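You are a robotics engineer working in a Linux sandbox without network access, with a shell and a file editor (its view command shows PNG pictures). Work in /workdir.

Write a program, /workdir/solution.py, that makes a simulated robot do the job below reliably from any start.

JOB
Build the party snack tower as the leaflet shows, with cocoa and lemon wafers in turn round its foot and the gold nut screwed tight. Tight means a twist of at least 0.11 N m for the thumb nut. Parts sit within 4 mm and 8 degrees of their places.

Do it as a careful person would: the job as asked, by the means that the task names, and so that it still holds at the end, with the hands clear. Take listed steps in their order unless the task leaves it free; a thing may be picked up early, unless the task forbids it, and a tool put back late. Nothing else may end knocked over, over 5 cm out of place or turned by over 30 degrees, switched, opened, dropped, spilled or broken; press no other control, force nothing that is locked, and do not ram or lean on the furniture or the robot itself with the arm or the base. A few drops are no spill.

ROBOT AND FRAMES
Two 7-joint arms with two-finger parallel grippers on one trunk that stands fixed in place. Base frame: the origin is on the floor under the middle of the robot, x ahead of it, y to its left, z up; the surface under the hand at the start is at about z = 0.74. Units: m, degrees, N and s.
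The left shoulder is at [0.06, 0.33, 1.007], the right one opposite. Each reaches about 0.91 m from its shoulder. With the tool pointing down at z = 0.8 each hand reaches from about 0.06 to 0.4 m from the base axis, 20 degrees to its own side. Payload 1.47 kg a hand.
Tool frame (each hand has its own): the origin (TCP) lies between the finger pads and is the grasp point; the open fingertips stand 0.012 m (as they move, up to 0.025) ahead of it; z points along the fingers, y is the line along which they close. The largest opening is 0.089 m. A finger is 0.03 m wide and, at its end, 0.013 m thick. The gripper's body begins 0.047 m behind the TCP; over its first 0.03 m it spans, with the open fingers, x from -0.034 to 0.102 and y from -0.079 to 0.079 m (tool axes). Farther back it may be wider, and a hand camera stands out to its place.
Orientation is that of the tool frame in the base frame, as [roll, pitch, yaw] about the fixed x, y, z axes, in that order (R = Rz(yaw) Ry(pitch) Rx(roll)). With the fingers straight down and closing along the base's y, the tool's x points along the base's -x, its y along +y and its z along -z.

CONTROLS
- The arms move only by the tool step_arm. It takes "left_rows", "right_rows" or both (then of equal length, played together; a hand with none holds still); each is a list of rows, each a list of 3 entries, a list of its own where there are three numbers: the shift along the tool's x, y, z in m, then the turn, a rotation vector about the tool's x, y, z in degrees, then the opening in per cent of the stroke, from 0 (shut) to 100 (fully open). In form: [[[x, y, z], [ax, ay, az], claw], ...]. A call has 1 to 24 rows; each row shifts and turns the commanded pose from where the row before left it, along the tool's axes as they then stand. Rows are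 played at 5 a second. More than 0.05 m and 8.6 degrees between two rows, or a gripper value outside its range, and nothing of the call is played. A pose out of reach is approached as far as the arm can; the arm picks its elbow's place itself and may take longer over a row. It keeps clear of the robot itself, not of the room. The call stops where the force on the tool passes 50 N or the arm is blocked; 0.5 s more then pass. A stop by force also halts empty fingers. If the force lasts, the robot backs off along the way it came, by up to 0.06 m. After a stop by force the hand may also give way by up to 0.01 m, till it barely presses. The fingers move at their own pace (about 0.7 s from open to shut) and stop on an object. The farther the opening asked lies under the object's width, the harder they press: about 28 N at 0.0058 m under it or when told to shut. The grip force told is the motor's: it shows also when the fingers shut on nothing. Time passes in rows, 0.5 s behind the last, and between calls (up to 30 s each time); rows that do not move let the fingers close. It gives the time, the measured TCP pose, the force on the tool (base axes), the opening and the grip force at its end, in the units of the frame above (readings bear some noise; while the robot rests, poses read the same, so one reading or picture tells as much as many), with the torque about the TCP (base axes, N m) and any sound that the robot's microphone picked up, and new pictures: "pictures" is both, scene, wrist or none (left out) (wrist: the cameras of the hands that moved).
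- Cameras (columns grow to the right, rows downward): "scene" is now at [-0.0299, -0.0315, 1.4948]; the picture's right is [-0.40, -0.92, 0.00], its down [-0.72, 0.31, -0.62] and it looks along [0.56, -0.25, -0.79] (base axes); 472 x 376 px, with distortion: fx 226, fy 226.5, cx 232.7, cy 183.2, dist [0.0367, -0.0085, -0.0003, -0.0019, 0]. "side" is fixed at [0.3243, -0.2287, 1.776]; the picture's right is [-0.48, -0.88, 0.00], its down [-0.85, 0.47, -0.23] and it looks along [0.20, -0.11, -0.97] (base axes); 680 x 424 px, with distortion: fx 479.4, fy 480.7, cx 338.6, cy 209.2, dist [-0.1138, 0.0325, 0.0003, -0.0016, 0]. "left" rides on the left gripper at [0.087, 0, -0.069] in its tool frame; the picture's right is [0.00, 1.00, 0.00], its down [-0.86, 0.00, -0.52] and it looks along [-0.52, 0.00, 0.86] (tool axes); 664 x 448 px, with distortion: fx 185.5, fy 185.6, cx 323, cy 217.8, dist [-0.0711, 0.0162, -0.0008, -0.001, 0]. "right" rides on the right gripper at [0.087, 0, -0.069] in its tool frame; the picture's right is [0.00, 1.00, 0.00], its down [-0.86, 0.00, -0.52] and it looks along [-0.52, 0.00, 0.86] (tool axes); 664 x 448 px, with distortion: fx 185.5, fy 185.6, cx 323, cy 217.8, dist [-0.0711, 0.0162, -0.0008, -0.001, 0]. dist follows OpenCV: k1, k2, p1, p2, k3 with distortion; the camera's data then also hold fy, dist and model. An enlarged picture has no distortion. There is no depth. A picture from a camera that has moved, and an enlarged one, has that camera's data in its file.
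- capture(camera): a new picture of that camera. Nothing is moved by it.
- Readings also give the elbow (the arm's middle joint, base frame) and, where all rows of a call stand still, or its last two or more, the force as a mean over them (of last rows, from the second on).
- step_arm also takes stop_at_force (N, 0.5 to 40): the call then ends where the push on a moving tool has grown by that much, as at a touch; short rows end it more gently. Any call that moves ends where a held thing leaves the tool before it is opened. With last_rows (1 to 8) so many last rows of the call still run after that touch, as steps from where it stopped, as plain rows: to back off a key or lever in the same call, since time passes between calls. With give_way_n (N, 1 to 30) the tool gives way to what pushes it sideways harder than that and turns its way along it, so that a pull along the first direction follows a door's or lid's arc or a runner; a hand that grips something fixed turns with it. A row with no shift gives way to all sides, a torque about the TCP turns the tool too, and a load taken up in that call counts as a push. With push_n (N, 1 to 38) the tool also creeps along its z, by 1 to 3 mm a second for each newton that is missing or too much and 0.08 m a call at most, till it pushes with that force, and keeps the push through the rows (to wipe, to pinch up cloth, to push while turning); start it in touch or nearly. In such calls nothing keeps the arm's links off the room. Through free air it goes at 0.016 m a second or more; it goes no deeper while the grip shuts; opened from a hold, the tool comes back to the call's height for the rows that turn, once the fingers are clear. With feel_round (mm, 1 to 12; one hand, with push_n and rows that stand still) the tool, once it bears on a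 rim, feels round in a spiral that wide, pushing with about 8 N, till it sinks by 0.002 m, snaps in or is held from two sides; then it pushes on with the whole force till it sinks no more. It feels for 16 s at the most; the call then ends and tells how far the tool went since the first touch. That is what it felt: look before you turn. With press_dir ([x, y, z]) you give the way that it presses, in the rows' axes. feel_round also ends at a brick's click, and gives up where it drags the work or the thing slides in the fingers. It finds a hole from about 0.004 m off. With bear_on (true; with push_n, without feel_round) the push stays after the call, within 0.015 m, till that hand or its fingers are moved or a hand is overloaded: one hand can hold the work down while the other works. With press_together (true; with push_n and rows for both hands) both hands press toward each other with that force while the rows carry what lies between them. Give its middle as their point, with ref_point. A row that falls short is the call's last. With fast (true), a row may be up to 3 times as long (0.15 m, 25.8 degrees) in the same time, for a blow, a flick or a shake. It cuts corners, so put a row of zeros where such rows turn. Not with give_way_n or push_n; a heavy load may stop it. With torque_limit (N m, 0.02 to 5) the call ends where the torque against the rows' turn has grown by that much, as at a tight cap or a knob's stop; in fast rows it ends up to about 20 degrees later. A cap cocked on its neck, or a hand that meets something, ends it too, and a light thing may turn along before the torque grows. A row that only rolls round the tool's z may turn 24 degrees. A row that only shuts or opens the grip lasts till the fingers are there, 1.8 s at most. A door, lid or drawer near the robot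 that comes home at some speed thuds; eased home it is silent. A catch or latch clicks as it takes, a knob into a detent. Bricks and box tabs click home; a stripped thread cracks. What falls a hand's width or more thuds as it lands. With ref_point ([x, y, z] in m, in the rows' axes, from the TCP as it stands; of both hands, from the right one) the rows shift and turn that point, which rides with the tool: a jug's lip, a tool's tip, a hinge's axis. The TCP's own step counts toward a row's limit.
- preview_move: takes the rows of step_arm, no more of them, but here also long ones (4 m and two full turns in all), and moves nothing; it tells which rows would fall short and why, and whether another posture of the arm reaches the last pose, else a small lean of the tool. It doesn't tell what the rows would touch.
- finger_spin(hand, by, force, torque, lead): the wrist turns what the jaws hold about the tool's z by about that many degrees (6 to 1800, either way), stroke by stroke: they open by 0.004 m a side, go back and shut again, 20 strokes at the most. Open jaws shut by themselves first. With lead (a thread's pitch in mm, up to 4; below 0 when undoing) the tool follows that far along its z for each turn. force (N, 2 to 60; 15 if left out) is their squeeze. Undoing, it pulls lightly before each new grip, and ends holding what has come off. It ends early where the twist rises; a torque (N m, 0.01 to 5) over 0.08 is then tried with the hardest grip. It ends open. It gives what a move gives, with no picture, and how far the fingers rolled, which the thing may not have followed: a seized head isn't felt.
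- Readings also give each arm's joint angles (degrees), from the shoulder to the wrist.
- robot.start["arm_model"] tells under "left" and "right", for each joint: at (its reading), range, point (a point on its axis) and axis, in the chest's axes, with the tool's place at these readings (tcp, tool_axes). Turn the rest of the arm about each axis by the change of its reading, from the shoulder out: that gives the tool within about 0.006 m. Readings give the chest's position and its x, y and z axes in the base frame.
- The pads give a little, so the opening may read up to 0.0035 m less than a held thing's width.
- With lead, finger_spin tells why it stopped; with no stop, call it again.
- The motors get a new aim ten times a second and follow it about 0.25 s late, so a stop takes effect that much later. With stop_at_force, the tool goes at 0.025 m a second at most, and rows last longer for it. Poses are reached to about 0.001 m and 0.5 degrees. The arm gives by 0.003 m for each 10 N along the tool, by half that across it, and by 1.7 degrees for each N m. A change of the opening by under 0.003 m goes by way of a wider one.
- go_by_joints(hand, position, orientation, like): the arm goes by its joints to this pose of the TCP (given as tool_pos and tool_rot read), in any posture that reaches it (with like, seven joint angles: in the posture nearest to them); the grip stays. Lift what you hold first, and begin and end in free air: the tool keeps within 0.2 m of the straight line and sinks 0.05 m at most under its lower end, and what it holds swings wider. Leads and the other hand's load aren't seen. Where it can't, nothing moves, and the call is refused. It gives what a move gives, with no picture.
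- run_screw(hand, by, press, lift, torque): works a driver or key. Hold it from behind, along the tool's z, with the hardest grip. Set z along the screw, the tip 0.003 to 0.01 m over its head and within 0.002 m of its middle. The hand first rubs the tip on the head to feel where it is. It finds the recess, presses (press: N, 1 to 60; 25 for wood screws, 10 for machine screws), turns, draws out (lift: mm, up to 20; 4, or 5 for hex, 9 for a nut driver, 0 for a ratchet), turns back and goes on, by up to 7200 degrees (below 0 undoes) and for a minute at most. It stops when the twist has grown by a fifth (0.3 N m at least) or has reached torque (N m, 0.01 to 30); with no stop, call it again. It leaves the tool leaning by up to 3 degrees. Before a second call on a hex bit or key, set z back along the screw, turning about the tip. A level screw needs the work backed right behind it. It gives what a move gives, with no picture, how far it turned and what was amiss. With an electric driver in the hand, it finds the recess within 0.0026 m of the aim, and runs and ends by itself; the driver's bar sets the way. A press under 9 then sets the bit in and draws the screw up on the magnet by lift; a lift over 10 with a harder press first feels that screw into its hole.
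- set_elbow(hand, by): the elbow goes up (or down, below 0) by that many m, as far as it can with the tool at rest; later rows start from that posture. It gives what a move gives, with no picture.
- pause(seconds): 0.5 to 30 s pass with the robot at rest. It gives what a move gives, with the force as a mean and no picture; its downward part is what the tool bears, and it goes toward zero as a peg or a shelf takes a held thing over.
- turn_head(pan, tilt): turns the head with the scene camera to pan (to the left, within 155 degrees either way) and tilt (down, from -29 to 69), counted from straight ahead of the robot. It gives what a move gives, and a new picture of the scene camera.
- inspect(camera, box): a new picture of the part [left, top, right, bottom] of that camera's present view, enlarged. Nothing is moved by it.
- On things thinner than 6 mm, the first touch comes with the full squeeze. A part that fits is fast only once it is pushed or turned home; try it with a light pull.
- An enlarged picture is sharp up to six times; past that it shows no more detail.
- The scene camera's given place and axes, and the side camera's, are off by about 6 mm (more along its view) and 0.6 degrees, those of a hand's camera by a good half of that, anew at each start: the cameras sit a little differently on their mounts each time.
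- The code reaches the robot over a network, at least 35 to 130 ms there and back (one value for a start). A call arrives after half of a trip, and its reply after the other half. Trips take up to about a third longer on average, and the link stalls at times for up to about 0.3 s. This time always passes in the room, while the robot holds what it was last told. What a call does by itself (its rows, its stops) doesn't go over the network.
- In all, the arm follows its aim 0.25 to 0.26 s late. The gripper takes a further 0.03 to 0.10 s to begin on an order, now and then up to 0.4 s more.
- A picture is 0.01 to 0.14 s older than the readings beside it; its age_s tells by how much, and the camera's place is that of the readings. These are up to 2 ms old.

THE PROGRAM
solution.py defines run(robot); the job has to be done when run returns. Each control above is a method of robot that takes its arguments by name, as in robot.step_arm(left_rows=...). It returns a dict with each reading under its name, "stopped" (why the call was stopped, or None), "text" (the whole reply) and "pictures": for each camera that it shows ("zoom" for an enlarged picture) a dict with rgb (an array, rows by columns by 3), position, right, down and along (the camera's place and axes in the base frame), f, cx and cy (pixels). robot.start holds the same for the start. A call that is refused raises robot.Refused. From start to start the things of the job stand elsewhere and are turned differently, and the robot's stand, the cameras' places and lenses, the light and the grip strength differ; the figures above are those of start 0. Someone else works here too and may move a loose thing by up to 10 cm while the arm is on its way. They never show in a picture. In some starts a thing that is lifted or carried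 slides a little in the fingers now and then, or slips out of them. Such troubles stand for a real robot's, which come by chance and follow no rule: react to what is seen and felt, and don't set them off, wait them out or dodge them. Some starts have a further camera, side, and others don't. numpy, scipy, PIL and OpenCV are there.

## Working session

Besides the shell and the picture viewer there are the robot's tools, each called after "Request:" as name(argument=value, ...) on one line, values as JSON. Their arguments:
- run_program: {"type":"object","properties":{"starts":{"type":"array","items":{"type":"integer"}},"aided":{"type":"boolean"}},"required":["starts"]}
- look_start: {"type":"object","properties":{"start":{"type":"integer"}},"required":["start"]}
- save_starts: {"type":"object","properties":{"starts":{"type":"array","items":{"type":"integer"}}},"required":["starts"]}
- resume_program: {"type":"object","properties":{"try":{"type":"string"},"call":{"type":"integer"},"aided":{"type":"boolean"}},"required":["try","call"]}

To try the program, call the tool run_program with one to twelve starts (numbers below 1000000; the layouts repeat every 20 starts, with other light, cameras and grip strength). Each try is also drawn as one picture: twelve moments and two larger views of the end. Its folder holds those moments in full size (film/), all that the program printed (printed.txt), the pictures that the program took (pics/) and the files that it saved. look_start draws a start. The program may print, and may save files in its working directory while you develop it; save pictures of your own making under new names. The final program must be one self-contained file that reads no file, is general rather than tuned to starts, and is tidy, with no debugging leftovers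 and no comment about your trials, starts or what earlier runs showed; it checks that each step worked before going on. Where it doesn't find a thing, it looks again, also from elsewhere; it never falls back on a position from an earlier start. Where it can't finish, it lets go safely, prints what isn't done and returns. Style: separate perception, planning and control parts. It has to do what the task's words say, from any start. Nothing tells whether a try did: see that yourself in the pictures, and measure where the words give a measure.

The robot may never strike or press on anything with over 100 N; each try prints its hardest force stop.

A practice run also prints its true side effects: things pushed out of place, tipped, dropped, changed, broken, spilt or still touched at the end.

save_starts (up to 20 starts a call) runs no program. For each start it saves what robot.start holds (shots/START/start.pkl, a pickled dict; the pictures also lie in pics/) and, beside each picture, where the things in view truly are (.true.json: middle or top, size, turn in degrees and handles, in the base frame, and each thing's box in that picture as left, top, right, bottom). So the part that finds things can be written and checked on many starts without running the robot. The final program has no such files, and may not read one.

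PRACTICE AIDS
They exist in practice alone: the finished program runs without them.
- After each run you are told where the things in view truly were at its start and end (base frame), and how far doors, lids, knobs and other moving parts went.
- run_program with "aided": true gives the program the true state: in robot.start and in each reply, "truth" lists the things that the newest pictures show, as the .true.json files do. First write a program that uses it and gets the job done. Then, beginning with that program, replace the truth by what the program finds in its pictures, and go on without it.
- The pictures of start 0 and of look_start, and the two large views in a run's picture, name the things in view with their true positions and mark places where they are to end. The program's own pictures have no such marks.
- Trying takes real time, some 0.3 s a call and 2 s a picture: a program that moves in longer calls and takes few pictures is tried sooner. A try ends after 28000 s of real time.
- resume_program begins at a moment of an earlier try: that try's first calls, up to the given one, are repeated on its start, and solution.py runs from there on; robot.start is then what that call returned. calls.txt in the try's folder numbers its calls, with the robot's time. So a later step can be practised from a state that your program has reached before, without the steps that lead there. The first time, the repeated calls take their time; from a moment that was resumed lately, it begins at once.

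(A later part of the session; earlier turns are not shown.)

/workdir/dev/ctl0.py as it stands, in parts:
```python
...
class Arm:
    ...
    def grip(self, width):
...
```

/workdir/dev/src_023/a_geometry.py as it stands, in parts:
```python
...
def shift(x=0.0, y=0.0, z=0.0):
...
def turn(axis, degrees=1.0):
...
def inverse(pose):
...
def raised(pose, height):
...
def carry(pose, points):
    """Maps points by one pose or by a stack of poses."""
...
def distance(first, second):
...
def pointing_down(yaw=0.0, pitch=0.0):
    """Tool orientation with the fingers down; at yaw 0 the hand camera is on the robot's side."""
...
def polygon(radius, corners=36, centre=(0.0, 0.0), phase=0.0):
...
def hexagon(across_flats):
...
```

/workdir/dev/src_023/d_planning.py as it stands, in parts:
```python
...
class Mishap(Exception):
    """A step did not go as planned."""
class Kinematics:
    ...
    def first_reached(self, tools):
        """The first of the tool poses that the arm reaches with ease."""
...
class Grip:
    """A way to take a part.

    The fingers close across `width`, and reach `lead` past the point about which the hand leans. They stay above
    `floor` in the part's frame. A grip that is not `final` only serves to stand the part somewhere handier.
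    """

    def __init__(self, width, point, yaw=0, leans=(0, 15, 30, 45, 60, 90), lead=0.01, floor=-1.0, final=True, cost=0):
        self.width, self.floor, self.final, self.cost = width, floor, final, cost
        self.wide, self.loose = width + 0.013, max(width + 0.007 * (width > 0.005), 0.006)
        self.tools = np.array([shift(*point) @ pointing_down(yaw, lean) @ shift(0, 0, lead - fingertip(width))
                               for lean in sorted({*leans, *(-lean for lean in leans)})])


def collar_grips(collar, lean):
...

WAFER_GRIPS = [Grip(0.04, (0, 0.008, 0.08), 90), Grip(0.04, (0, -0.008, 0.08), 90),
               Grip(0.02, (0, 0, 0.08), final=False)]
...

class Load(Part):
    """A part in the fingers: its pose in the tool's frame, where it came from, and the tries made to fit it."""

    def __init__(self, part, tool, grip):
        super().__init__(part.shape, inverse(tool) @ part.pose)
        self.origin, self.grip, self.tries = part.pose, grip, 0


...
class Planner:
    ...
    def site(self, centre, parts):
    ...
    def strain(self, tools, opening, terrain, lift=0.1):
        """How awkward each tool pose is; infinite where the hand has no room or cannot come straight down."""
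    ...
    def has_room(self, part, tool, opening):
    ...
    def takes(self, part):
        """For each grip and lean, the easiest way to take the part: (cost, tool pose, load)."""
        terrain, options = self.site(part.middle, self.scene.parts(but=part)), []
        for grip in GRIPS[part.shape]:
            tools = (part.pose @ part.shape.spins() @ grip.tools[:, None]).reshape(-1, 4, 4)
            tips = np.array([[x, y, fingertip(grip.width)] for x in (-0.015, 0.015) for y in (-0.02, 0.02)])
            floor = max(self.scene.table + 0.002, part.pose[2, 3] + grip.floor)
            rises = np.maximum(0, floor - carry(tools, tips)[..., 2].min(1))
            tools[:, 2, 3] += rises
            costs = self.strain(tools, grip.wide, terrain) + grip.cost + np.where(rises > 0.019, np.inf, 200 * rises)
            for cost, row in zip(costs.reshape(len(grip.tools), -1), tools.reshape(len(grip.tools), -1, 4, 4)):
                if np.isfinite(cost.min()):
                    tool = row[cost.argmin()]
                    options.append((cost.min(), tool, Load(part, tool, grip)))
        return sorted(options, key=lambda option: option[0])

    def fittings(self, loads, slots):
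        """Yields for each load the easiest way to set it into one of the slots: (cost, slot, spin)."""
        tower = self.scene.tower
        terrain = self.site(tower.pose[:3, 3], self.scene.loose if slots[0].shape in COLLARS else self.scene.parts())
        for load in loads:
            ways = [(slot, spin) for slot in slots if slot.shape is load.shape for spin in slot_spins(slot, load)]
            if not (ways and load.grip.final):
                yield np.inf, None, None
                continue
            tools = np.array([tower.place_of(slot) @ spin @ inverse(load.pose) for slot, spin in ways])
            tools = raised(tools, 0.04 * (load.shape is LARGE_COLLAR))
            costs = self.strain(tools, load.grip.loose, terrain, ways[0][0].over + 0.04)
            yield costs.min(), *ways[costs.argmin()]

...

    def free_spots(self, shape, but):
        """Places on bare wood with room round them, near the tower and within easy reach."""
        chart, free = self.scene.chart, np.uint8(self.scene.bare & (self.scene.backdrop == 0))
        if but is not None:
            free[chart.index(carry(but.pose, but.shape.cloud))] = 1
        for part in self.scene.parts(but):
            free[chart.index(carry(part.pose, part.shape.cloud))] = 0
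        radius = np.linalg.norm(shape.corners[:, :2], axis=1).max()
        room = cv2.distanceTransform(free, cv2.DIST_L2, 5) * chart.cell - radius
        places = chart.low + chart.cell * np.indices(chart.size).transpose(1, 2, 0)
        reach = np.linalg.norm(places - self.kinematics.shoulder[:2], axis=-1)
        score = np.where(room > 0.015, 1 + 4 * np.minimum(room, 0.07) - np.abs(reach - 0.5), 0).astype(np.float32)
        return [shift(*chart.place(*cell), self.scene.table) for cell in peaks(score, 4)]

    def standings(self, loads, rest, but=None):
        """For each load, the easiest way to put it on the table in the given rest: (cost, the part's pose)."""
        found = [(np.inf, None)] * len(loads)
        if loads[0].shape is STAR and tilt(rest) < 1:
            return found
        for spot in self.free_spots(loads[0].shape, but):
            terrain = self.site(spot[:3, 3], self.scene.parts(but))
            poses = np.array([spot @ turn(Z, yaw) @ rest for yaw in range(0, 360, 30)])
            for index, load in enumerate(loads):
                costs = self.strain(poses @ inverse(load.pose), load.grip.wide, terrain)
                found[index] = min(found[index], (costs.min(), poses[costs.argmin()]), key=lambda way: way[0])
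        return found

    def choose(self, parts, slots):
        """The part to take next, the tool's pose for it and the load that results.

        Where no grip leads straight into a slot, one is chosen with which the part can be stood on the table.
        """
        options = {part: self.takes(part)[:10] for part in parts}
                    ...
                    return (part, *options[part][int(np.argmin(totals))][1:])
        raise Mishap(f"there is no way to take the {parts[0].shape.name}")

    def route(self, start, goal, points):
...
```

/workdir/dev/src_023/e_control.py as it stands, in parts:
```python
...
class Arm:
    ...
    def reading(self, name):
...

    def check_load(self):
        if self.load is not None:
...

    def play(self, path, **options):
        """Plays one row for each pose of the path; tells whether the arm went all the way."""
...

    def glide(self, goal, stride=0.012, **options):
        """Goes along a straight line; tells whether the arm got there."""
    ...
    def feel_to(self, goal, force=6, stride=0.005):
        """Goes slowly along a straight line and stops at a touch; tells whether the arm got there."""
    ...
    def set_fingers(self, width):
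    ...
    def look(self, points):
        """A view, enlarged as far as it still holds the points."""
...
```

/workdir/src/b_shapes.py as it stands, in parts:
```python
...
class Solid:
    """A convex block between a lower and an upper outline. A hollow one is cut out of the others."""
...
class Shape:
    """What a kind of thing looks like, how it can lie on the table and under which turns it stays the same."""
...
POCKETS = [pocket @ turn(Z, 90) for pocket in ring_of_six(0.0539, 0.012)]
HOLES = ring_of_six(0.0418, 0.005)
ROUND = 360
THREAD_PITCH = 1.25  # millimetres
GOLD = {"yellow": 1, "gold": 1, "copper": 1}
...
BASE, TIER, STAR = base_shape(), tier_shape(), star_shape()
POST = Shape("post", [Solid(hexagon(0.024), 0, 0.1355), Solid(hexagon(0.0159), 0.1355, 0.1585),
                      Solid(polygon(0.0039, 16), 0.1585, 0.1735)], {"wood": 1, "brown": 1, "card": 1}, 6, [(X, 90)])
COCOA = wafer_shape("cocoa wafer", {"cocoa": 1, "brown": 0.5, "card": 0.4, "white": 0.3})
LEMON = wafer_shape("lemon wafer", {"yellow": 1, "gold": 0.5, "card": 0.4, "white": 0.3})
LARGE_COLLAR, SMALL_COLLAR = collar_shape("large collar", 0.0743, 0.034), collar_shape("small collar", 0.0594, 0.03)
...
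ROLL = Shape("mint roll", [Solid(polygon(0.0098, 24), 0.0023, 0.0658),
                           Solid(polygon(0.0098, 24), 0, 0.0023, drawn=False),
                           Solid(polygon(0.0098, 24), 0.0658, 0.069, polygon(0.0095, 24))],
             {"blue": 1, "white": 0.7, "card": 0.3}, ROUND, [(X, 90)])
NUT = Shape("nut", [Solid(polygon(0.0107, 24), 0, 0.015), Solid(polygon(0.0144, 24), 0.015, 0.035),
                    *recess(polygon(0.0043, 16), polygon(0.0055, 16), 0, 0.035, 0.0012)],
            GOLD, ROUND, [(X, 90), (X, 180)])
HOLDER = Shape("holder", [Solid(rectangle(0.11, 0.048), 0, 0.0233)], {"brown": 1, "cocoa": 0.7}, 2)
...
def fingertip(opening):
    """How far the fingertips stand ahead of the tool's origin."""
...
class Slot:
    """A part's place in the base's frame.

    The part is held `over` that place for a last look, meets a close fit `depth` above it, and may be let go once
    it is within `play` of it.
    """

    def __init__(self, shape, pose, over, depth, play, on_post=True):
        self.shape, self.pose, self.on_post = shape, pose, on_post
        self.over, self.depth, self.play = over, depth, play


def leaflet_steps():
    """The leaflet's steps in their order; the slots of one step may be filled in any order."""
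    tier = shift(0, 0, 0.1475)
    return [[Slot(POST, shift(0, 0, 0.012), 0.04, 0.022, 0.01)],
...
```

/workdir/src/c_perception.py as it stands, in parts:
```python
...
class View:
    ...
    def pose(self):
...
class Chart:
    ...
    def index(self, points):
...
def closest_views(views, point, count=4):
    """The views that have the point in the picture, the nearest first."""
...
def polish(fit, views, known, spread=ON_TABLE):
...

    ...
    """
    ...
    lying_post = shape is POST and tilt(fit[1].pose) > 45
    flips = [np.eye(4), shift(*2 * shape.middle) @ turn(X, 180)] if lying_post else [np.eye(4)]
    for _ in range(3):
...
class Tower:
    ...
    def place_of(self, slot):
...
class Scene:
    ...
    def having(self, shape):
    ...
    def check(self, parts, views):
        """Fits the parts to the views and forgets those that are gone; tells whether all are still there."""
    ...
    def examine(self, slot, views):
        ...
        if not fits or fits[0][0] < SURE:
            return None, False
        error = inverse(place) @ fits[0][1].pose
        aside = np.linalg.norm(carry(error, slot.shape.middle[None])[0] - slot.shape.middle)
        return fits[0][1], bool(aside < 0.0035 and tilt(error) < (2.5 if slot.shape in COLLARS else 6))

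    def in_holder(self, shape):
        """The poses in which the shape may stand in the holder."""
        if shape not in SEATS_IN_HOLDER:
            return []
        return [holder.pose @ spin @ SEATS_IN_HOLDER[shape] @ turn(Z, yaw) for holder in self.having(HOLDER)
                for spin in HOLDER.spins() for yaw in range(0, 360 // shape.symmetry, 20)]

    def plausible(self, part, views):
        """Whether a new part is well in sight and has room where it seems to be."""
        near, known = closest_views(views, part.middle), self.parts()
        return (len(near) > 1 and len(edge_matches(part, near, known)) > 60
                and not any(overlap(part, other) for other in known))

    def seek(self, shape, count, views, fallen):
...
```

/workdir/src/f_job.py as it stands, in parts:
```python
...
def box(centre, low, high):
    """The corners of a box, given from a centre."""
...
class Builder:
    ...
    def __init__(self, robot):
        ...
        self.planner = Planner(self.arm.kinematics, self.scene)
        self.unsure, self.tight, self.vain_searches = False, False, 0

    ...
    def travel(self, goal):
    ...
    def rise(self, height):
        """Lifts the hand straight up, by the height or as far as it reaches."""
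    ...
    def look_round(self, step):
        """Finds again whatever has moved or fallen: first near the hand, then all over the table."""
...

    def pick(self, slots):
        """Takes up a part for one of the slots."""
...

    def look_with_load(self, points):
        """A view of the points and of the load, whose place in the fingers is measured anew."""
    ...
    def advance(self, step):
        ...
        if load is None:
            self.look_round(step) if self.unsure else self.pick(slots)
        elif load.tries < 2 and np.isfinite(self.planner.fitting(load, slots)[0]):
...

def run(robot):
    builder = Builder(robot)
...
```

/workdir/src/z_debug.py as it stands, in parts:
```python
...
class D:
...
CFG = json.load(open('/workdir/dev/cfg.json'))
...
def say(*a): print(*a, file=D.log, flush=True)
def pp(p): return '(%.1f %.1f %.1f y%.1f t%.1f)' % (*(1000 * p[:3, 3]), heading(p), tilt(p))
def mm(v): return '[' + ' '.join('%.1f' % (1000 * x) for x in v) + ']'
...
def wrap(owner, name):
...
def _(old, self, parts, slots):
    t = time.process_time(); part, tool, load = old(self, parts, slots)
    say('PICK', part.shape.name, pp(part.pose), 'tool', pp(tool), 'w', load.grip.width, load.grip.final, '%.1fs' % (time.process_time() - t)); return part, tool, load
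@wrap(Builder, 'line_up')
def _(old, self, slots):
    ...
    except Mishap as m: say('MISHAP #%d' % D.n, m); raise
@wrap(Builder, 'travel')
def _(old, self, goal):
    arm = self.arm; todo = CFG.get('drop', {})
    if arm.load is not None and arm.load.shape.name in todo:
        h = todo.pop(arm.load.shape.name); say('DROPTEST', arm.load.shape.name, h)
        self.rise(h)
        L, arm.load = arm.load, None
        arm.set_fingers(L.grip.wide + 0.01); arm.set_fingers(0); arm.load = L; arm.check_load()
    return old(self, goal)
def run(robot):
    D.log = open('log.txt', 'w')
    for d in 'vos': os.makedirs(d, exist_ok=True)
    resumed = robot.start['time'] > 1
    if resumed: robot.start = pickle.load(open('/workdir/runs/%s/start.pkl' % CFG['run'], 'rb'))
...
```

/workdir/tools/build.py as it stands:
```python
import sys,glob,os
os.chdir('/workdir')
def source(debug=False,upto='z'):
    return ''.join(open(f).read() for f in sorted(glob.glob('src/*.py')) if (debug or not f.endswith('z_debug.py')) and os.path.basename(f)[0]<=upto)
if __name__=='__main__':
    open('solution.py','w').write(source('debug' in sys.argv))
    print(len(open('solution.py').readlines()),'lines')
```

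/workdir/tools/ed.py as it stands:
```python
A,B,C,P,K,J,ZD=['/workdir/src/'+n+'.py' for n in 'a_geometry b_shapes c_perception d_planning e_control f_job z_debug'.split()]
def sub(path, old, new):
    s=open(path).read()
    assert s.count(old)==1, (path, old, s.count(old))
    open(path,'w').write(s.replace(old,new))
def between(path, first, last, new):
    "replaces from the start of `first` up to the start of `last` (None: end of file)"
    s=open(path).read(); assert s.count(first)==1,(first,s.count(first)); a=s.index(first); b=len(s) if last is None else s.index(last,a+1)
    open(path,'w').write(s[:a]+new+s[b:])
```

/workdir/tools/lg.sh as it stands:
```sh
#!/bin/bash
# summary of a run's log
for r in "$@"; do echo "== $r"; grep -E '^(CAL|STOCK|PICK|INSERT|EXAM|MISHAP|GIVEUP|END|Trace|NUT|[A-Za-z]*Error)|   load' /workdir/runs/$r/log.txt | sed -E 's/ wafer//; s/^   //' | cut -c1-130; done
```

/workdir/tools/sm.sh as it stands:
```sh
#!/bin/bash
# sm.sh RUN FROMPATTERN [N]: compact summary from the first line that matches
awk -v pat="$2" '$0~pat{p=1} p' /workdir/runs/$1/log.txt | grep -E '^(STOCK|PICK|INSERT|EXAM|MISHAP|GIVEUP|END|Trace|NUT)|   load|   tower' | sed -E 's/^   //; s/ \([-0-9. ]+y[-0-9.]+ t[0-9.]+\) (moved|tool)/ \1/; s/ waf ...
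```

```bash
cd /workdir/tools; export OMP_NUM_THREADS=1; python3 - <<'E'
from ed import *
sub(B,'{"wood": 1, "brown": 1, "card": 1}','{"wood": 1, "brown": 1}')
sub(C,'shift(*2 * shape.middle) @ turn(X, 180)','shift(0, 0, POST_SHOULDER) @ turn(X, 180)')
sub(B,'''POST = Shape("post", [Solid(hexagon(0.024), 0, 0.1355), Solid(hexagon(0.0159), 0.1355, 0.1585),''','''POST = Shape("post", [Solid(hexagon(0.024), 0, POST_SHOULDER), Solid(hexagon(0.0159), POST_SHOULDER, 0.1585),''')
sub(B,'''ROUND = 360
''','''POST_SHOULDER = 0.1355
ROUND = 360
''')
sub(B,'''    The part is held `over` that place for a last look, meets a close fit `depth` above it, and may be let go once
    it is within `play` of it.
    """

    def __init__(self, shape, pose, over, depth, play, on_post=True):
        self.shape, self.pose, self.on_post = shape, pose, on_post
        self.over, self.depth, self.play = over, depth, play
''','''    The part is held `over` that place for a last look, meets a close fit `depth` above it, and may be let go once
    it is within `play` of it. The hand needs room until the part is down to `short` of it.
    """

    def __init__(self, shape, pose, over, depth, play, short=0.0, on_post=True):
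        self.shape, self.pose, self.on_post = shape, pose, on_post
        self.over, self.depth, self.play, self.short = over, depth, play, short
''')
between(B,'    tier = shift(0, 0, 0.1475)',None,'''    tier = shift(0, 0, 0.012 + POST_SHOULDER)
    return [[Slot(POST, shift(0, 0, 0.012), 0.04, 0.022, 0.01)],
            [Slot(shape, pocket, 0.04, 0.022, 0.01, on_post=False) for shape, pocket in zip((COCOA, LEMON) * 3, POCKETS)],
            [Slot(LARGE_COLLAR, shift(0, 0, 0.012), 0.08, 0.022, 0.052, short=0.04, on_post=False)],
            [Slot(TIER, tier, 0.052, 0.023, 0.01)],
            [Slot(NUT, shift(0, 0, 0.173), 0.03, 0.012, 0.0098)],
            [Slot(ROLL, tier @ hole, 0.03, 0.0125, 0.006) for hole in HOLES],
            [Slot(SMALL_COLLAR, tier @ shift(0, 0, 0.005), 0.057, 0.0125, 0.01)],
            [Slot(STAR, shift(0, 0, 0.1917), 0.035, 0.0163, 0.009, short=0.007)]]
''')
sub(B,'''            [Slot(shape, pocket, 0.04, 0.022, 0.01, on_post=False) for shape, pocket in zip((COCOA, LEMON) * 3, POCKETS)],
''','''            [Slot(wafer, pose, 0.04, 0.022, 0.01, on_post=False) for wafer, pose in zip((COCOA, LEMON) * 3, POCKETS)],
''')
# ---- planning
sub(P,'''    The fingers close across `width`, and reach `lead` past the point about which the hand leans. They stay above
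    `floor` in the part's frame. A grip that is not `final` only serves to stand the part somewhere handier.
    """

    def __init__(self, width, point, yaw=0, leans=(0, 15, 30, 45, 60, 90), lead=0.01, floor=-1.0, final=True, cost=0):
        self.width, self.floor, self.final, self.cost = width, floor, final, cost
''','''    The fingers close across `width`, and reach `lead` past the point about which the hand leans. They stay above
    `floor` in the part's frame and `skim` above the table. A grip that is not `final` only serves to put the part
    somewhere handier.
    """

    def __init__(self, width, point, yaw=0, leans=(0, 15, 30, 45, 60, 90), lead=0.01, floor=-1.0, skim=0.002,
                 final=True, cost=0):
        self.width, self.floor, self.skim, self.final, self.cost = width, floor, skim, final, cost
''')
between(P,'WAFER_GRIPS = [','class Load(','''LYING = (30, 45, 60, 90)
WAFER_GRIPS = [Grip(0.04, (0, 0.008, 0.08), 90), Grip(0.04, (0, -0.008, 0.08), 90),
               Grip(0.02, (0, 0, 0.08), final=False), Grip(0.04, (0, 0, 0.045), 90, (90,), final=False),
               Grip(0.02, (0, 0, 0.045), 0, (90,), final=False)]
GRIPS = {
    POST: [Grip(0.024, (0, 0, 0.1185)), Grip(0.0277, (0, 0, 0.115), 90, LYING, cost=10),
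           Grip(0.0277, (0, 0, 0.075), 90, LYING, cost=20), Grip(0.0277, (0, 0, 0.03), 90, (90,), final=False, cost=20)],
    COCOA: WAFER_GRIPS,
    LEMON: WAFER_GRIPS,
    LARGE_COLLAR: collar_grips(LARGE_COLLAR, 19),
    TIER: [Grip(0.032, (0, 0, 0.0187), yaw, (0, 12), lead=0, floor=0.0187) for yaw in (0, 30)],
    NUT: [Grip(0.03, (0, 0, 0.025), leans=(0,), lead=0.008),
          Grip(0.03, (0, 0, 0.025), leans=(20, 45, 60, 90, 135), lead=0.008, final=False)],
    ROLL: [Grip(0.02, (0, 0, 0.059)), Grip(0.02, (0, 0, 0.03), leans=(90,), final=False)],
    SMALL_COLLAR: collar_grips(SMALL_COLLAR, 0),
    STAR: [Grip(0.008, (0, 0, 0.065)), Grip(0.008, (0, 0, 0.021), 90, (35, 45, 55, 90), lead=0, skim=-0.001, cost=10)],
}


''')
sub(P,'''           Grip(0.0277, (0, 0, 0.075), 90, LYING, cost=20), Grip(0.0277, (0, 0, 0.03), 90, (90,), final=False, cost=20)],''',
'''           Grip(0.0277, (0, 0, 0.075), 90, LYING, cost=20), Grip(0.0277, (0, 0, 0.03), 90, (90,), final=False)],''')
sub(P,'floor = max(self.scene.table + 0.002, part.pose[2, 3] + grip.floor)','floor = max(self.scene.table + grip.skim, part.pose[2, 3] + grip.floor)')
sub(P,'''            tools = np.array([tower.place_of(slot) @ spin @ inverse(load.pose) for slot, spin in ways])
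            tools = raised(tools, 0.04 * (load.shape is LARGE_COLLAR))
''','''            tools = np.array([raised(tower.place_of(slot), slot.short) @ spin @ inverse(load.pose)
                              for slot, spin in ways])
''')
between(P,'    def free_spots(','        places = chart.low','''    def elbow_room(self, but):
        """For each cell of the table, how far it is from anything but bare wood and the given part."""
        chart, free = self.scene.chart, np.uint8(self.scene.bare)
        if but is not None:
            free[chart.index(carry(but.pose, but.shape.cloud))] = 1
        for part in self.scene.parts(but):
            free[chart.index(carry(part.pose, part.shape.cloud))] = 0
        return cv2.distanceTransform(free * (self.scene.backdrop == 0), cv2.DIST_L2, 5) * chart.cell

    def free_spots(self, shape, rest, but):
        """Places on bare wood with room round them, within easy reach."""
        chart = self.scene.chart
        room = self.elbow_room(but) - np.linalg.norm(carry(rest, shape.corners)[:, :2], axis=1).max()
''')
sub(P,'for spot in self.free_spots(loads[0].shape, but):','for spot in self.free_spots(loads[0].shape, rest, but):')
sub(P,'''        """The part to take next, the tool's pose for it and the load that results.
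''','''        """The part to take next, the tool's pose for it and the load that results; None if no part can be taken.
''')
sub(P,'''        raise Mishap(f"there is no way to take the {parts[0].shape.name}")
''','''        return None

    def raking(self, part):
        """A tool pose with the shut fingers on top of a hemmed-in part, and the shift that draws it into the open."""
        cloud, room = carry(part.pose, part.shape.cloud), self.elbow_room(part)

        def freedom(way):
            return sum(np.sqrt(room[self.scene.chart.index(cloud + share * way)]).mean() for share in (0.3, 0.6, 1))
        way = max(np.c_[polygon(0.045, 16), np.zeros(16)], key=freedom)
        spot = cloud[np.argmax(cloud[:, 2] - 0.15 * np.linalg.norm((cloud - part.middle)[:, :2], axis=1))]
        tools = np.array([shift(*spot + 0.15 * way) @ pointing_down(yaw) @ shift(0, 0, -fingertip(0))
                          for yaw in range(0, 360, 15)])
        terrain = self.site(part.middle, self.scene.parts(but=part))
        costs = self.strain(tools, 0, terrain) + self.strain(shift(*way) @ tools, 0, terrain)
        if np.isinf(costs.min()):
            raise Mishap(f"there is no way to take the {part.shape.name}")
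        return tools[costs.argmin()], way
''')
# ---- control
between(K,'    def check_load(','    def play(','''    def holds(self, width):
        return max(0.0012, width - 0.006) < self.reading("opening") < width + 0.006

    def check_load(self):
        if self.load is not None and self.reading("opening") < max(0.0012, self.load.grip.width / 2):
            name, self.load = self.load.shape.name, None
            raise Mishap(f"the {name} has slipped out of the fingers")

''')
# ---- job
between(J,'    def pick(self, slots):','    def look_with_load(','''    def fetch(self, slots):
        """Takes up a part for one of the slots, or else makes room to take one."""
        parts = [part for part in self.scene.loose if any(part.shape is slot.shape for slot in slots)]
        if not parts:
            raise Mishap(f"no {slots[0].shape.name} is to be found")
        choice = self.planner.choose(parts, slots)
        if choice:
            self.pick(*choice)
        else:
            self.rake(parts[self.rakes % len(parts)])

    def hover(self, part, tool, opening):
        """Brings the hand over a tool pose at a part, and checks that part and its neighbours from there."""
        arm, scene = self.arm, self.scene
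        top = max(carry(part.pose, part.shape.corners)[:, 2].max() + 0.05, scene.table + 0.135)
        self.travel(arm.kinematics.first_reached([raised(tool, lift)
                                                  for lift in np.linspace(top - tool[2, 3], 0.04, 6)]))
        arm.set_fingers(opening)
        view = arm.look(box(part.middle, (-0.1, -0.1, -0.04), (0.1, 0.1, 0.04)))
        near = [other for other in scene.loose if np.linalg.norm(other.middle - part.middle) < 0.2]
        if not scene.check(near, [view]):
            raise Mishap("things have been moved")

    def pick(self, part, tool, load):
        """Takes the part with the tool pose; where that fails, the part is forgotten and has to be found anew."""
        arm, name = self.arm, part.shape.name
        self.planner.failed.append(tool)
        self.hover(part, tool, load.grip.wide)
        tool, load.origin = part.pose @ inverse(load.pose), part.pose
        if not self.planner.has_room(part, tool, load.grip.wide):
            return
        self.scene.loose.remove(part)
        arm.glide(raised(tool, arm.aim[2, 3] - tool[2, 3]), 0.003)
        if not arm.feel_to(tool) and distance(arm.pose, tool) > 0.004:
            self.rise(0.1)
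            raise Mishap(f"the hand met something on its way to the {name}")
        arm.set_fingers(0)
        if not arm.holds(load.grip.width):
            arm.set_fingers(load.grip.wide)
            self.rise(0.1)
            raise Mishap(f"the {name} was not between the fingers")
        load.pose = shift(*(inverse(arm.pose) @ tool)[:3, 3] * [1, 0, 1]) @ load.pose
        arm.load = load
        self.planner.failed.pop()

    def rake(self, part):
        """Presses a fingertip on a part that leaves no room for the fingers, and draws it into the open."""
        arm = self.arm
        self.rakes += 1
        self.hover(part, self.planner.raking(part)[0], 0)
        tool, way = self.planner.raking(part)
        self.travel(raised(tool, 0.02))
        if not arm.feel_to(raised(tool, -0.006), 3, 0.003):
            arm.glide(shift(*way) @ arm.aim, 0.003, push_n=4)
        self.scene.loose.remove(part)
        self.unsure = True
        self.rise(0.1)

''')
sub(J,'''        self.unsure, self.tight, self.vain_searches = False, False, 0''','''        self.unsure, self.tight, self.vain_searches, self.rakes = False, False, 0, 0''')
sub(J,'self.look_round(step) if self.unsure else self.pick(slots)','self.look_round(step) if self.unsure else self.fetch(slots)')
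between(ZD,"    t = time.process_time(); part, tool, load = old","@wrap(Builder, 'line_up')",'''    t = time.process_time(); r = old(self, parts, slots)
    if not r: say('PICK none', *[pp(p.pose) for p in parts]); return r
    part, tool, load = r
    say('PICK', part.shape.name, pp(part.pose), 'tool', pp(tool), 'w', load.grip.width, load.grip.final, '%.1fs' % (time.process_time() - t)); return r
@wrap(Planner, 'raking')
def _(old, self, part):
    tool, way = old(self, part); say('RAKE', part.shape.name, pp(tool), mm(way)); return tool, way
''')
E
python3 t33.py 023_start22:56:2 023_start23:56:2 023_start23:56:4 023_start24:80:2 | grep -v '^{'; awk 'length>120{print FILENAME": "FNR": "length}' ../src/[a-f]*.py
```

```text
    post 6 [27, 27, 25] (639.9 -388.1 743.0 y-93.1 t0.0) 0s
    post 10 [52, 49, 28, 19, 18, 18] (689.0 -563.5 749.9 y173.7 t90.0) 0s
023_start22:56:2 True 12s
  NEW post (707.5 -395.1 749.9 y173.8 t90.0) [698.1 -481.4 749.9] 0.7884231789915137
    post 6 [30, 29, 29] (596.6 -387.7 744.0 y-96.3 t0.0) 0s
    post 10 [50, 49, 37, 32, 29, 24] (387.3 138.4 751.3 y90.1 t90.0) 0s
    post 45 [48, 47, 46, 45, 44, 41] (398.3 135.0 753.6 y90.2 t89.8) 2s
023_start23:56:2 False 57s
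    post 6 [30, 30, 26] (590.6 -385.2 744.0 y-64.1 t0.0) 0s
    post 10 [45, 44, 28, 27, 19, 17] (400.4 138.3 751.3 y90.3 t90.0) 1s
    post 45 [59, 47, 46, 44, 44, 42] (571.9 -380.9 762.8 y-11.4 t0.3) 3s
023_start23:56:4 True 55s
  NEW post (571.9 -380.9 762.8 y-11.4 t0.3) [571.9 -380.4 849.6] 0.5990473005999827
    post 6 [28, 26, 25] (591.3 -435.8 744.2 y-53.2 t0.0) 0s
    post 10 [48, 46, 45, 36, 22, 21] (653.5 -337.6 751.7 y-3.0 t90.0) 0s
023_start24:80:2 True 13s
  NEW post (647.4 -457.5 751.7 y-2.9 t90.0) [651.7 -370.9 751.7] 0.6897640953664821
```

```bash
cd /workdir/tools; python3 - <<'E'
from ed import *
sub(C,'''        """Whether a new part is well in sight and has room where it seems to be."""
        near, known = closest_views(views, part.middle), self.parts()
''','''        """Whether a new part is well in sight, and has room at a place that it can have got to."""
        near, known = closest_views(views, part.middle), self.parts()
        homes = known[:1] + self.having(HOLDER)
        if part.shape is POST and all(np.linalg.norm(part.middle - home.middle) > 0.28 for home in homes):
            return False
''')
between(ZD,"@wrap(Builder, 'travel')","def run(robot):",'''@wrap(Builder, 'travel')
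def _(old, self, goal):
    arm = self.arm; todo = CFG.get('drop', {})
    if arm.load is not None and todo.get(arm.load.shape.name, 0) > 0:
        todo[arm.load.shape.name] -= 1; rng = np.random.default_rng(int(1e6 * abs(self.scene.tower.pose[0, 3])) + D.n)
        share = max(0, rng.uniform(-0.4, 0.7)); h = rng.uniform(0.05, 0.1) if not share else rng.uniform(0.115, 0.14)
        say('DROPTEST', arm.load.shape.name, '%.2f %.2f' % (h, share))
        self.rise(h)
        if share: old(self, arm.kinematics.first_reached([shift(*k * share * (goal - arm.aim)[:2, 3]) @ arm.aim for k in (1, .5, 0)]))
        L, arm.load = arm.load, None
        arm.set_fingers(L.grip.wide + 0.01); arm.set_fingers(0); arm.load = L; arm.check_load()
    return old(self, goal)
''')
E
cd ..; sed -i 's/MISHAP|GIVEUP/MISHAP|FOUND|RAKE|DROPTEST|GIVEUP/' tools/sm.sh tools/lg.sh; echo '{"drop": {"post": 1}, "steps": 1}' > dev/cfg.json; python3 tools/build.py debug
```

```text
1972 lines
```

Request:
run_program(starts=[22,23,24,25,27])

```text
start 22: the program ran to its end; ended at 366 s after 160 calls; force stops 0; side effects: none; picture: runs/024_start22/film.png
truly, at the start (base frame, m): tower base middle [0.445, -0.145, 0.757], turned -90.0 degrees; six-sided post middle [0.64, -0.385, 0.831], turned -90.0 degrees; cocoa wafer middle [0.323, -0.062, 0.786], turned -83.0 degrees; lemon wafer middle [0.589, -0.093, 0.786], turned 141.0 degrees; cocoa wafer middle [0.533, -0.547, 0.786], turned -62.0 degrees; lemon wafer middle [0.376, -0.547, 0.786], turned 78.0 degrees; cocoa wafer middle [0.537, -0.484, 0.786], turned -92.0 degrees; lemon wafer middle [0.462, -0.529, 0.786], turned 119.0 degrees; upper tier middle [0.538, -0.315, 0.753], turned -87.0 degrees; mint roll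 middle [0.383, -0.264, 0.775], turned -4.0 degrees; mint roll middle [0.669, -0.178, 0.775], turned -52.0 degrees; mint roll middle [0.421, -0.325, 0.775], turned 163.0 degrees; mint roll middle [0.403, -0.432, 0.775], turned -34.0 degrees; mint roll middle [0.601, -0.444, 0.775], turned -20.0 degrees; mint roll middle [0.406, -0.384, 0.775], turned 39.0 degrees; large gold collar middle [0.411, 0.071, 0.757], turned -90.0 degrees
truly, at the end (base frame, m): tower base middle [0.445, -0.145, 0.757], turned -90.0 degrees; six-sided post middle [0.445, -0.145, 0.838], turned -90.0 degrees; cocoa wafer middle [0.323, -0.062, 0.786], turned -83.0 degrees; lemon wafer middle [0.589, -0.093, 0.786], turned 141.0 degrees; cocoa wafer middle [0.533, -0.547, 0.786], turned -62.0 degrees; lemon wafer middle [0.376, -0.547, 0.786], turned 78.0 degrees; cocoa wafer middle [0.537, -0.484, 0.786], turned -92.0 degrees; lemon wafer middle [0.462, -0.529, 0.786], turned 119.0 degrees; upper tier middle [0.512, -0.308, 0.753], turned -81.0 degrees; mint roll middle [0.383, -0.264, 0.775], turned -4.0 degrees; mint roll middle [0.669, -0.178, 0.775], turned -52.0 degrees; mint roll middle [0.421, -0.325, 0.775], turned 163.0 degrees; mint roll middle [0.403, -0.432, 0.775], turned -34.0 degrees; mint roll middle [0.601, -0.444, 0.775], turned -20.0 degrees; mint roll middle [0.406, -0.384, 0.775], turned 39.0 degrees; large gold collar middle [0.411, 0.071, 0.757], turned -90.0 degrees
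Mishap: the post has slipped out of the fingers.
Mishap: the tower is not to be seen.
Mishap: the post was not between the fingers.

start 23: the program ran to its end; ended at 358 s after 153 calls; force stops 0; side effects: none; picture: runs/024_start23/film.png
truly, at the start (base frame, m): tower base middle [0.367, -0.209, 0.757], turned 4.0 degrees; six-sided post middle [0.59, -0.385, 0.831], turned -90.0 degrees; cocoa wafer middle [0.367, -0.558, 0.786], turned 149.0 degrees; lemon wafer middle [0.545, -0.117, 0.786], turned 40.0 degrees; cocoa wafer middle [0.482, -0.409, 0.786], turned 55.0 degrees; lemon wafer middle [0.717, -0.451, 0.786], turned 1.0 degrees; cocoa wafer middle [0.295, -0.529, 0.786], turned -69.0 degrees; lemon wafer middle [0.415, -0.4, 0.786], turned -65.0 degrees; upper tier middle [0.585, -0.255, 0.753], turned -90.0 degrees; mint roll middle [0.545, -0.052, 0.775], turned 129.0 degrees; mint roll middle [0.663, -0.434, 0.775], turned 42.0 degrees; mint roll middle [0.432, -0.334, 0.775], turned -168.0 degrees; mint roll middle [0.445, -0.489, 0.775], turned -55.0 degrees; mint roll middle [0.299, -0.394, 0.775], turned -123.0 degrees; mint roll middle [0.343, -0.346, 0.775], turned 45.0 degrees; large gold collar middle [0.366, 0.05, 0.757], turned -84.0 degrees
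truly, at the end (base frame, m): tower base middle [0.367, -0.209, 0.757], turned 4.0 degrees; six-sided post middle [0.367, -0.209, 0.838], turned 64.0 degrees; cocoa wafer middle [0.367, -0.558, 0.786], turned 149.0 degrees; lemon wafer middle [0.545, -0.117, 0.786], turned 40.0 degrees; cocoa wafer middle [0.482, -0.414, 0.786], turned 49.0 degrees; lemon wafer middle [0.717, -0.451, 0.786], turned 1.0 degrees; cocoa wafer middle [0.295, -0.529, 0.786], turned -69.0 degrees; lemon wafer middle [0.37, -0.431, 0.75], turned -53.0 degrees; upper tier middle [0.585, -0.255, 0.753], turned -90.0 degrees; mint roll middle [0.545, -0.052, 0.775], turned 129.0 degrees; mint roll middle [0.663, -0.434, 0.775], turned 42.0 degrees; mint roll middle [0.509, -0.292, 0.75], turned -1.0 degrees; mint roll middle [0.445, -0.489, 0.775], turned -55.0 degrees; mint roll middle [0.299, -0.394, 0.775], turned -123.0 degrees; mint roll middle [0.343, -0.346, 0.775], turned 45.0 degrees; large gold collar middle [0.366, 0.05, 0.757], turned -84.0 degrees
Mishap: the post has slipped out of the fingers.
Mishap: things have been moved.

start 24: the program ran to its end; ended at 1630 s after 669 calls; force stops 0; side effects: none; picture: runs/024_start24/film.png
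truly, at the start (base frame, m): tower base middle [0.395, -0.195, 0.757], turned -90.0 degrees; six-sided post middle [0.59, -0.435, 0.831], turned -90.0 degrees; cocoa wafer middle [0.543, -0.463, 0.786], turned 48.0 degrees; lemon wafer middle [0.373, -0.528, 0.786], turned 152.0 degrees; cocoa wafer middle [0.402, -0.614, 0.786], turned 37.0 degrees; lemon wafer middle [0.362, -0.428, 0.786], turned -100.0 degrees; cocoa wafer middle [0.682, -0.521, 0.786], turned 21.0 degrees; lemon wafer middle [0.424, -0.392, 0.786], turned 161.0 degrees; upper tier middle [0.57, -0.295, 0.753], turned -87.0 degrees; mint roll middle [0.441, -0.546, 0.775], turned 86.0 degrees; mint roll middle [0.287, -0.189, 0.775], turned 92.0 degrees; mint roll middle [0.376, -0.341, 0.775], turned 147.0 degrees; mint roll middle [0.522, -0.586, 0.775], turned 76.0 degrees; mint roll middle [0.411, -0.455, 0.775], turned -82.0 degrees; mint roll middle [0.467, -0.337, 0.775], turned 113.0 degrees; large gold collar middle [0.386, 0.024, 0.757], turned -92.0 degrees
truly, at the end (base frame, m): tower base middle [0.395, -0.195, 0.757], turned -90.0 degrees; six-sided post middle [0.418, -0.838, 0.752], turned -5.0 degrees; cocoa wafer middle [0.543, -0.463, 0.786], turned 48.0 degrees; lemon wafer middle [0.373, -0.528, 0.786], turned 152.0 degrees; cocoa wafer middle [0.402, -0.614, 0.786], turned 37.0 degrees; lemon wafer middle [0.358, -0.442, 0.786], turned -92.0 degrees; cocoa wafer middle [0.682, -0.521, 0.786], turned 21.0 degrees; lemon wafer middle [0.418, -0.407, 0.786], turned 118.0 degrees; upper tier middle [0.57, -0.295, 0.753], turned -87.0 degrees; mint roll middle [0.441, -0.546, 0.775], turned 86.0 degrees; mint roll middle [0.287, -0.189, 0.775], turned 92.0 degrees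; mint roll middle [0.356, -0.385, 0.75], turned 151.0 degrees; mint roll middle [0.522, -0.586, 0.775], turned 76.0 degrees; mint roll middle [0.411, -0.455, 0.775], turned -82.0 degrees; mint roll middle [0.48, -0.384, 0.75], turned -12.0 degrees; large gold collar middle [0.386, 0.024, 0.757], turned -92.0 degrees
Mishap: the post has slipped out of the fingers.
Mishap: the post has slipped out of the fingers.
Mishap: the arm stopped on its way: stopped (right hand): the held thing left the tool; the commanded pose is now the measured one.
Mishap: no post is to be found.
Mishap: no post is to be found.
Mishap: no post is to be found.
Giving up the step with the post does not come off

start 25: the program ran to its end; ended at 225 s after 109 calls; force stops 0; side effects: none; picture: runs/024_start25/film.png
truly, at the start (base frame, m): tower base middle [0.395, -0.145, 0.757], turned -90.0 degrees; six-sided post middle [0.59, -0.385, 0.831], turned -90.0 degrees; cocoa wafer middle [0.524, -0.383, 0.786], turned -80.0 degrees; lemon wafer middle [0.4, -0.387, 0.786], turned -165.0 degrees; cocoa wafer middle [0.402, -0.533, 0.786], turned -173.0 degrees; lemon wafer middle [0.438, -0.583, 0.786], turned -165.0 degrees; cocoa wafer middle [0.35, -0.49, 0.786], turned 75.0 degrees; lemon wafer middle [0.461, -0.409, 0.786], turned -172.0 degrees; upper tier middle [0.567, -0.246, 0.753], turned -96.0 degrees; mint roll middle [0.513, -0.498, 0.775], turned -108.0 degrees; mint roll middle [0.369, -0.267, 0.775], turned -65.0 degrees; mint roll middle [0.615, -0.139, 0.775], turned -19.0 degrees; mint roll middle [0.396, -0.337, 0.775], turned 150.0 degrees; mint roll middle [0.331, -0.398, 0.775], turned 34.0 degrees; mint roll middle [0.457, -0.341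, 0.775], turned 58.0 degrees; large gold collar middle [0.372, 0.056, 0.757], turned 179.0 degrees
truly, at the end (base frame, m): tower base middle [0.395, -0.145, 0.757], turned -90.0 degrees; six-sided post middle [0.395, -0.145, 0.838], turned 90.0 degrees; cocoa wafer middle [0.524, -0.383, 0.786], turned -80.0 degrees; lemon wafer middle [0.4, -0.387, 0.786], turned -165.0 degrees; cocoa wafer middle [0.402, -0.533, 0.786], turned -173.0 degrees; lemon wafer middle [0.438, -0.583, 0.786], turned -165.0 degrees; cocoa wafer middle [0.35, -0.49, 0.786], turned 75.0 degrees; lemon wafer middle [0.461, -0.409, 0.786], turned -172.0 degrees; upper tier middle [0.567, -0.246, 0.753], turned -96.0 degrees; mint roll middle [0.513, -0.498, 0.775], turned -108.0 degrees; mint roll middle [0.365, -0.256, 0.775], turned -66.0 degrees; mint roll middle [0.615, -0.139, 0.775], turned -19.0 degrees; mint roll middle [0.396, -0.337, 0.775], turned 150.0 degrees; mint roll middle [0.331, -0.398, 0.775], turned 34.0 degrees; mint roll middle [0.457, -0.341, 0.775], turned 58.0 degrees; large gold collar middle [0.372, 0.056, 0.757], turned 179.0 degrees
Mishap: the post has slipped out of the fingers.

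start 27: the program ran to its end; ended at 173 s after 97 calls; force stops 0; side effects: none; picture: runs/024_start27/film.png
truly, at the start (base frame, m): tower base middle [0.395, -0.195, 0.757], turned -90.0 degrees; six-sided post middle [0.59, -0.435, 0.831], turned -90.0 degrees; cocoa wafer middle [0.449, -0.495, 0.786], turned 24.0 degrees; lemon wafer middle [0.484, -0.407, 0.786], turned 117.0 degrees; cocoa wafer middle [0.643, -0.524, 0.786], turned -104.0 degrees; lemon wafer middle [0.474, -0.324, 0.786], turned -8.0 degrees; cocoa wafer middle [0.338, -0.332, 0.786], turned 79.0 degrees; lemon wafer middle [0.374, -0.409, 0.786], turned -49.0 degrees; upper tier middle [0.584, -0.313, 0.753], turned -87.0 degrees; mint roll middle [0.611, -0.152, 0.775], turned 45.0 degrees; mint roll middle [0.534, -0.45, 0.775], turned 163.0 degrees; mint roll middle [0.274, -0.081, 0.775], turned -23.0 degrees; mint roll middle [0.493, -0.603, 0.775], turned 26.0 degrees; mint roll middle [0.503, -0.514, 0.775], turned 156.0 degrees; mint roll middle [0.439, -0.434, 0.775], turned 5.0 degrees; large gold collar middle [0.409, -0.004, 0.757], turned -90.0 degrees
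truly, at the end (base frame, m): tower base middle [0.395, -0.195, 0.757], turned -90.0 degrees; six-sided post middle [0.395, -0.195, 0.838], turned -30.0 degrees; cocoa wafer middle [0.449, -0.495, 0.786], turned 24.0 degrees; lemon wafer middle [0.484, -0.407, 0.786], turned 117.0 degrees; cocoa wafer middle [0.643, -0.524, 0.786], turned -104.0 degrees; lemon wafer middle [0.474, -0.324, 0.786], turned -8.0 degrees; cocoa wafer middle [0.338, -0.332, 0.786], turned 79.0 degrees; lemon wafer middle [0.374, -0.409, 0.786], turned -49.0 degrees; upper tier middle [0.584, -0.313, 0.753], turned -87.0 degrees; mint roll middle [0.611, -0.152, 0.775], turned 45.0 degrees; mint roll middle [0.534, -0.45, 0.775], turned 163.0 degrees; mint roll middle [0.274, -0.081, 0.775], turned -23.0 degrees; mint roll middle [0.493, -0.603, 0.775], turned 26.0 degrees; mint roll middle [0.503, -0.514, 0.775], turned 156.0 degrees; mint roll middle [0.439, -0.434, 0.775], turned 5.0 degrees; large gold collar middle [0.409, -0.004, 0.757], turned -90.0 degrees
Mishap: the post has slipped out of the fingers.
```

```bash
cd /workdir; for s in 22 23 24 25; do echo "== $s"; awk '/DROPTEST/{p=1} p' runs/024_start$s/log.txt | grep -E '^(DROP|PICK|FOUND|RAKE|MISHAP|INSERT|STOCK)|   load' | sed 's/ wafer//; s/mint //; s/has slipped.*/slip/' | cut -c1-125 | head -34; done
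```

```text
== 22
DROPTEST post 0.14 0.19
MISHAP #58 the post slip
FOUND post (646.2 -329.7 755.6 y-119.2 t55.8)53
STOCK missing [] 69s
PICK post (646.2 -329.7 755.6 y-119.2 t55.8) tool (706.0 -346.6 811.3 y-176.2 t155.7) w 0.0277 True 0.2s
   load 39 moved [6.8 1.2 1.5] [0.1 -5.4 -0.5]
MISHAP #76 the tower is not to be seen
   load 39 moved [0.0 -1.2 -0.0] [-0.0 -0.0 0.2]
STOCK missing [] 7s
PICK post (649.5 -328.6 755.6 y-119.2 t55.8) tool (709.3 -345.4 811.3 y-176.2 t155.7) w 0.0277 True 0.3s
MISHAP #101 the post was not between the fingers
FOUND post (701.7 -361.4 760.2 y66.0 t94.6)74
STOCK missing [] 65s
PICK post (701.7 -361.4 760.2 y66.0 t94.6) tool (589.3 -311.3 769.0 y-24.5 t145.4) w 0.0277 True 0.2s
PICK post (579.3 -307.0 749.4 y65.9 t85.4) tool (605.5 -318.8 766.6 y155.9 t175.4) w 0.0277 False 0.3s
   load 54 moved [0.0 0.7 -0.7] [-0.1 0.0 -0.0]
PICK post (467.0 -655.2 749.8 y0.0 t90.0) tool (467.0 -777.7 768.8 y-90.0 t150.0) w 0.0277 True 0.3s
   load 66 moved [-0.9 0.3 0.5] [0.2 -0.0 -0.0]
   load 71 moved [0.0 0.4 -0.0] [0.0 -0.0 -0.0]
INSERT post True calls 7 [-0.6 -0.4 0.7]
== 23
DROPTEST post 0.09 0.00
MISHAP #56 the post slip
FOUND lemon (413.5 -407.4 764.7 y-49.3 t83.9)38
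FOUND post (435.0 -363.2 751.4 y79.2 t90.0)58
STOCK missing [] 48s
PICK none (435.0 -363.2 751.4 y79.2 t90.0)
RAKE post (523.3 -374.4 787.7 y-150.0 t180.0) [17.2 41.6 0.0]
RAKE post (457.1 -361.8 787.7 y-150.0 t180.0) [0.0 45.0 0.0]
FOUND roll (510.1 -257.7 749.2 y-0.2 t90.0)79
FOUND post (542.5 -383.7 751.4 y79.2 t90.0)68
STOCK missing [] 21s
PICK none (542.5 -383.7 751.4 y79.2 t90.0)
RAKE post (451.7 -363.6 787.7 y-45.0 t180.0) [-31.8 31.8 0.0]
MISHAP #84 things have been moved
FOUND lemon (407.2 -403.0 749.0 y-52.4 t90.0)77
STOCK missing [] 11s
PICK none (543.0 -383.7 751.4 y79.1 t90.0)
RAKE post (452.1 -363.6 787.7 y-45.0 t180.0) [-31.8 31.8 0.0]
RAKE post (453.3 -364.1 787.7 y-75.0 t180.0) [-31.8 31.8 0.0]
FOUND post (513.5 -352.7 751.4 y-100.5 t90.0)72
STOCK missing [] 10s
PICK post (513.5 -352.7 751.4 y-100.5 t90.0) tool (400.4 -331.9 766.2 y-10.5 t180.0) w 0.0277 True 0.8s
   load 54 moved [0.0 0.1 0.7] [-0.1 -0.0 -0.0]
PICK post (419.0 -664.2 751.4 y0.0 t90.0) tool (419.0 -786.7 770.4 y-90.0 t150.0) w 0.0277 True 0.3s
   load 60 moved [0.0 0.4 -0.0] [0.2 -0.0 0.2]
   load 68 moved [-0.2 0.2 0.1] [-0.0 0.0 0.0]
INSERT post True calls 6 [-0.0 -0.4 0.6]
== 24
DROPTEST post 0.13 0.48
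MISHAP #57 the post slip
FOUND roll
FOUND post (479.0 -362.4 772.7 y-120.9 t99.7)69
STOCK missing ['roll'] 72s
FOUND roll (338.3 -413.5 748.9 y151.6 t90.0)67 (453.2 -418.6 748.9 y167.3 t90.0)58
STOCK missing [] 22s
PICK none (479.0 -362.4 772.7 y-120.9 t99.7)
RAKE post (470.7 -363.6 809.1 y-150.0 t180.0) [-31.8 31.8 0.0]
RAKE post (469.8 -365.8 809.1 y-150.0 t180.0) [-41.6 17.2 0.0]
FOUND roll (473.9 -420.7 748.9 y169.2 t90.0)63
FOUND post (445.8 -350.4 751.1 y79.5 t90.0)61
STOCK missing [] 18s
PICK none (445.8 -350.4 751.1 y79.5 t90.0)
RAKE post (354.8 -330.8 787.4 y-105.0 t180.0) [-31.8 31.8 0.0]
RAKE post (355.0 -330.8 787.4 y-15.0 t180.0) [-31.8 31.8 0.0]
FOUND post (421.8 -326.1 749.6 y79.2 t90.1)65
STOCK missing [] 48s
PICK none (421.8 -326.1 749.6 y79.2 t90.1)
RAKE post (342.6 -310.2 785.9 y120.0 t180.0) [45.0 0.0 0.0]
RAKE post (342.9 -310.8 785.9 y90.0 t180.0) [45.0 0.0 0.0]
FOUND post (454.0 -326.2 749.9 y79.4 t90.3)67
STOCK missing [] 59s
PICK none (454.0 -326.2 749.9 y79.4 t90.3)
RAKE post (361.2 -310.2 785.9 y-15.0 t180.0) [-45.0 0.0 0.0]
RAKE post (361.0 -309.9 785.9 y-15.0 t180.0) [-45.0 0.0 0.0]
FOUND post (414.1 -326.8 751.1 y-100.9 t90.0)61
STOCK missing [] 9s
PICK post (414.1 -326.8 751.1 y-100.9 t90.0) tool (301.1 -305.1 766.0 y-10.9 t180.0) w 0.0277 True 0.4s
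   load 51 moved [0.0 -0.3 0.5] [-0.0 0.0 0.1]
PICK post (416.0 -751.2 751.1 y0.0 t90.0) tool (416.0 -781.2 766.0 y90.0 t180.0) w 0.0277 False 0.5s
   load 51 moved [0.0 -0.1 -0.4] [-0.0 0.0 -0.1]
PICK post (416.0 -751.2 751.1 y0.0 t90.0) tool (416.0 -781.2 766.0 y90.0 t180.0) w 0.0277 False 0.5s
   load 50 moved [-0.0 -0.0 0.5] [-0.0 -0.0 0.1]
== 25
DROPTEST post 0.13 0.63
MISHAP #57 the post slip
FOUND roll (365.8 -255.3 738.6 y0.4 t0.0)71
FOUND post (460.0 -257.9 750.6 y-77.2 t90.0)66
STOCK missing [] 11s
PICK post (460.0 -257.9 750.6 y-77.2 t90.0) tool (430.8 -264.5 765.5 y12.8 t180.0) w 0.0277 False 0.7s
   load 56 moved [-0.0 0.2 -0.1] [0.0 0.0 0.0]
PICK post (419.0 -706.2 750.6 y0.0 t90.0) tool (419.0 -788.7 769.6 y-90.0 t150.0) w 0.0277 True 0.2s
   load 57 moved [0.5 -0.2 -1.7] [0.2 0.1 -0.0]
   load 57 moved [-0.2 -0.2 0.1] [0.0 0.0 -0.1]
INSERT post True calls 4 [-0.0 -0.1 0.9]
```

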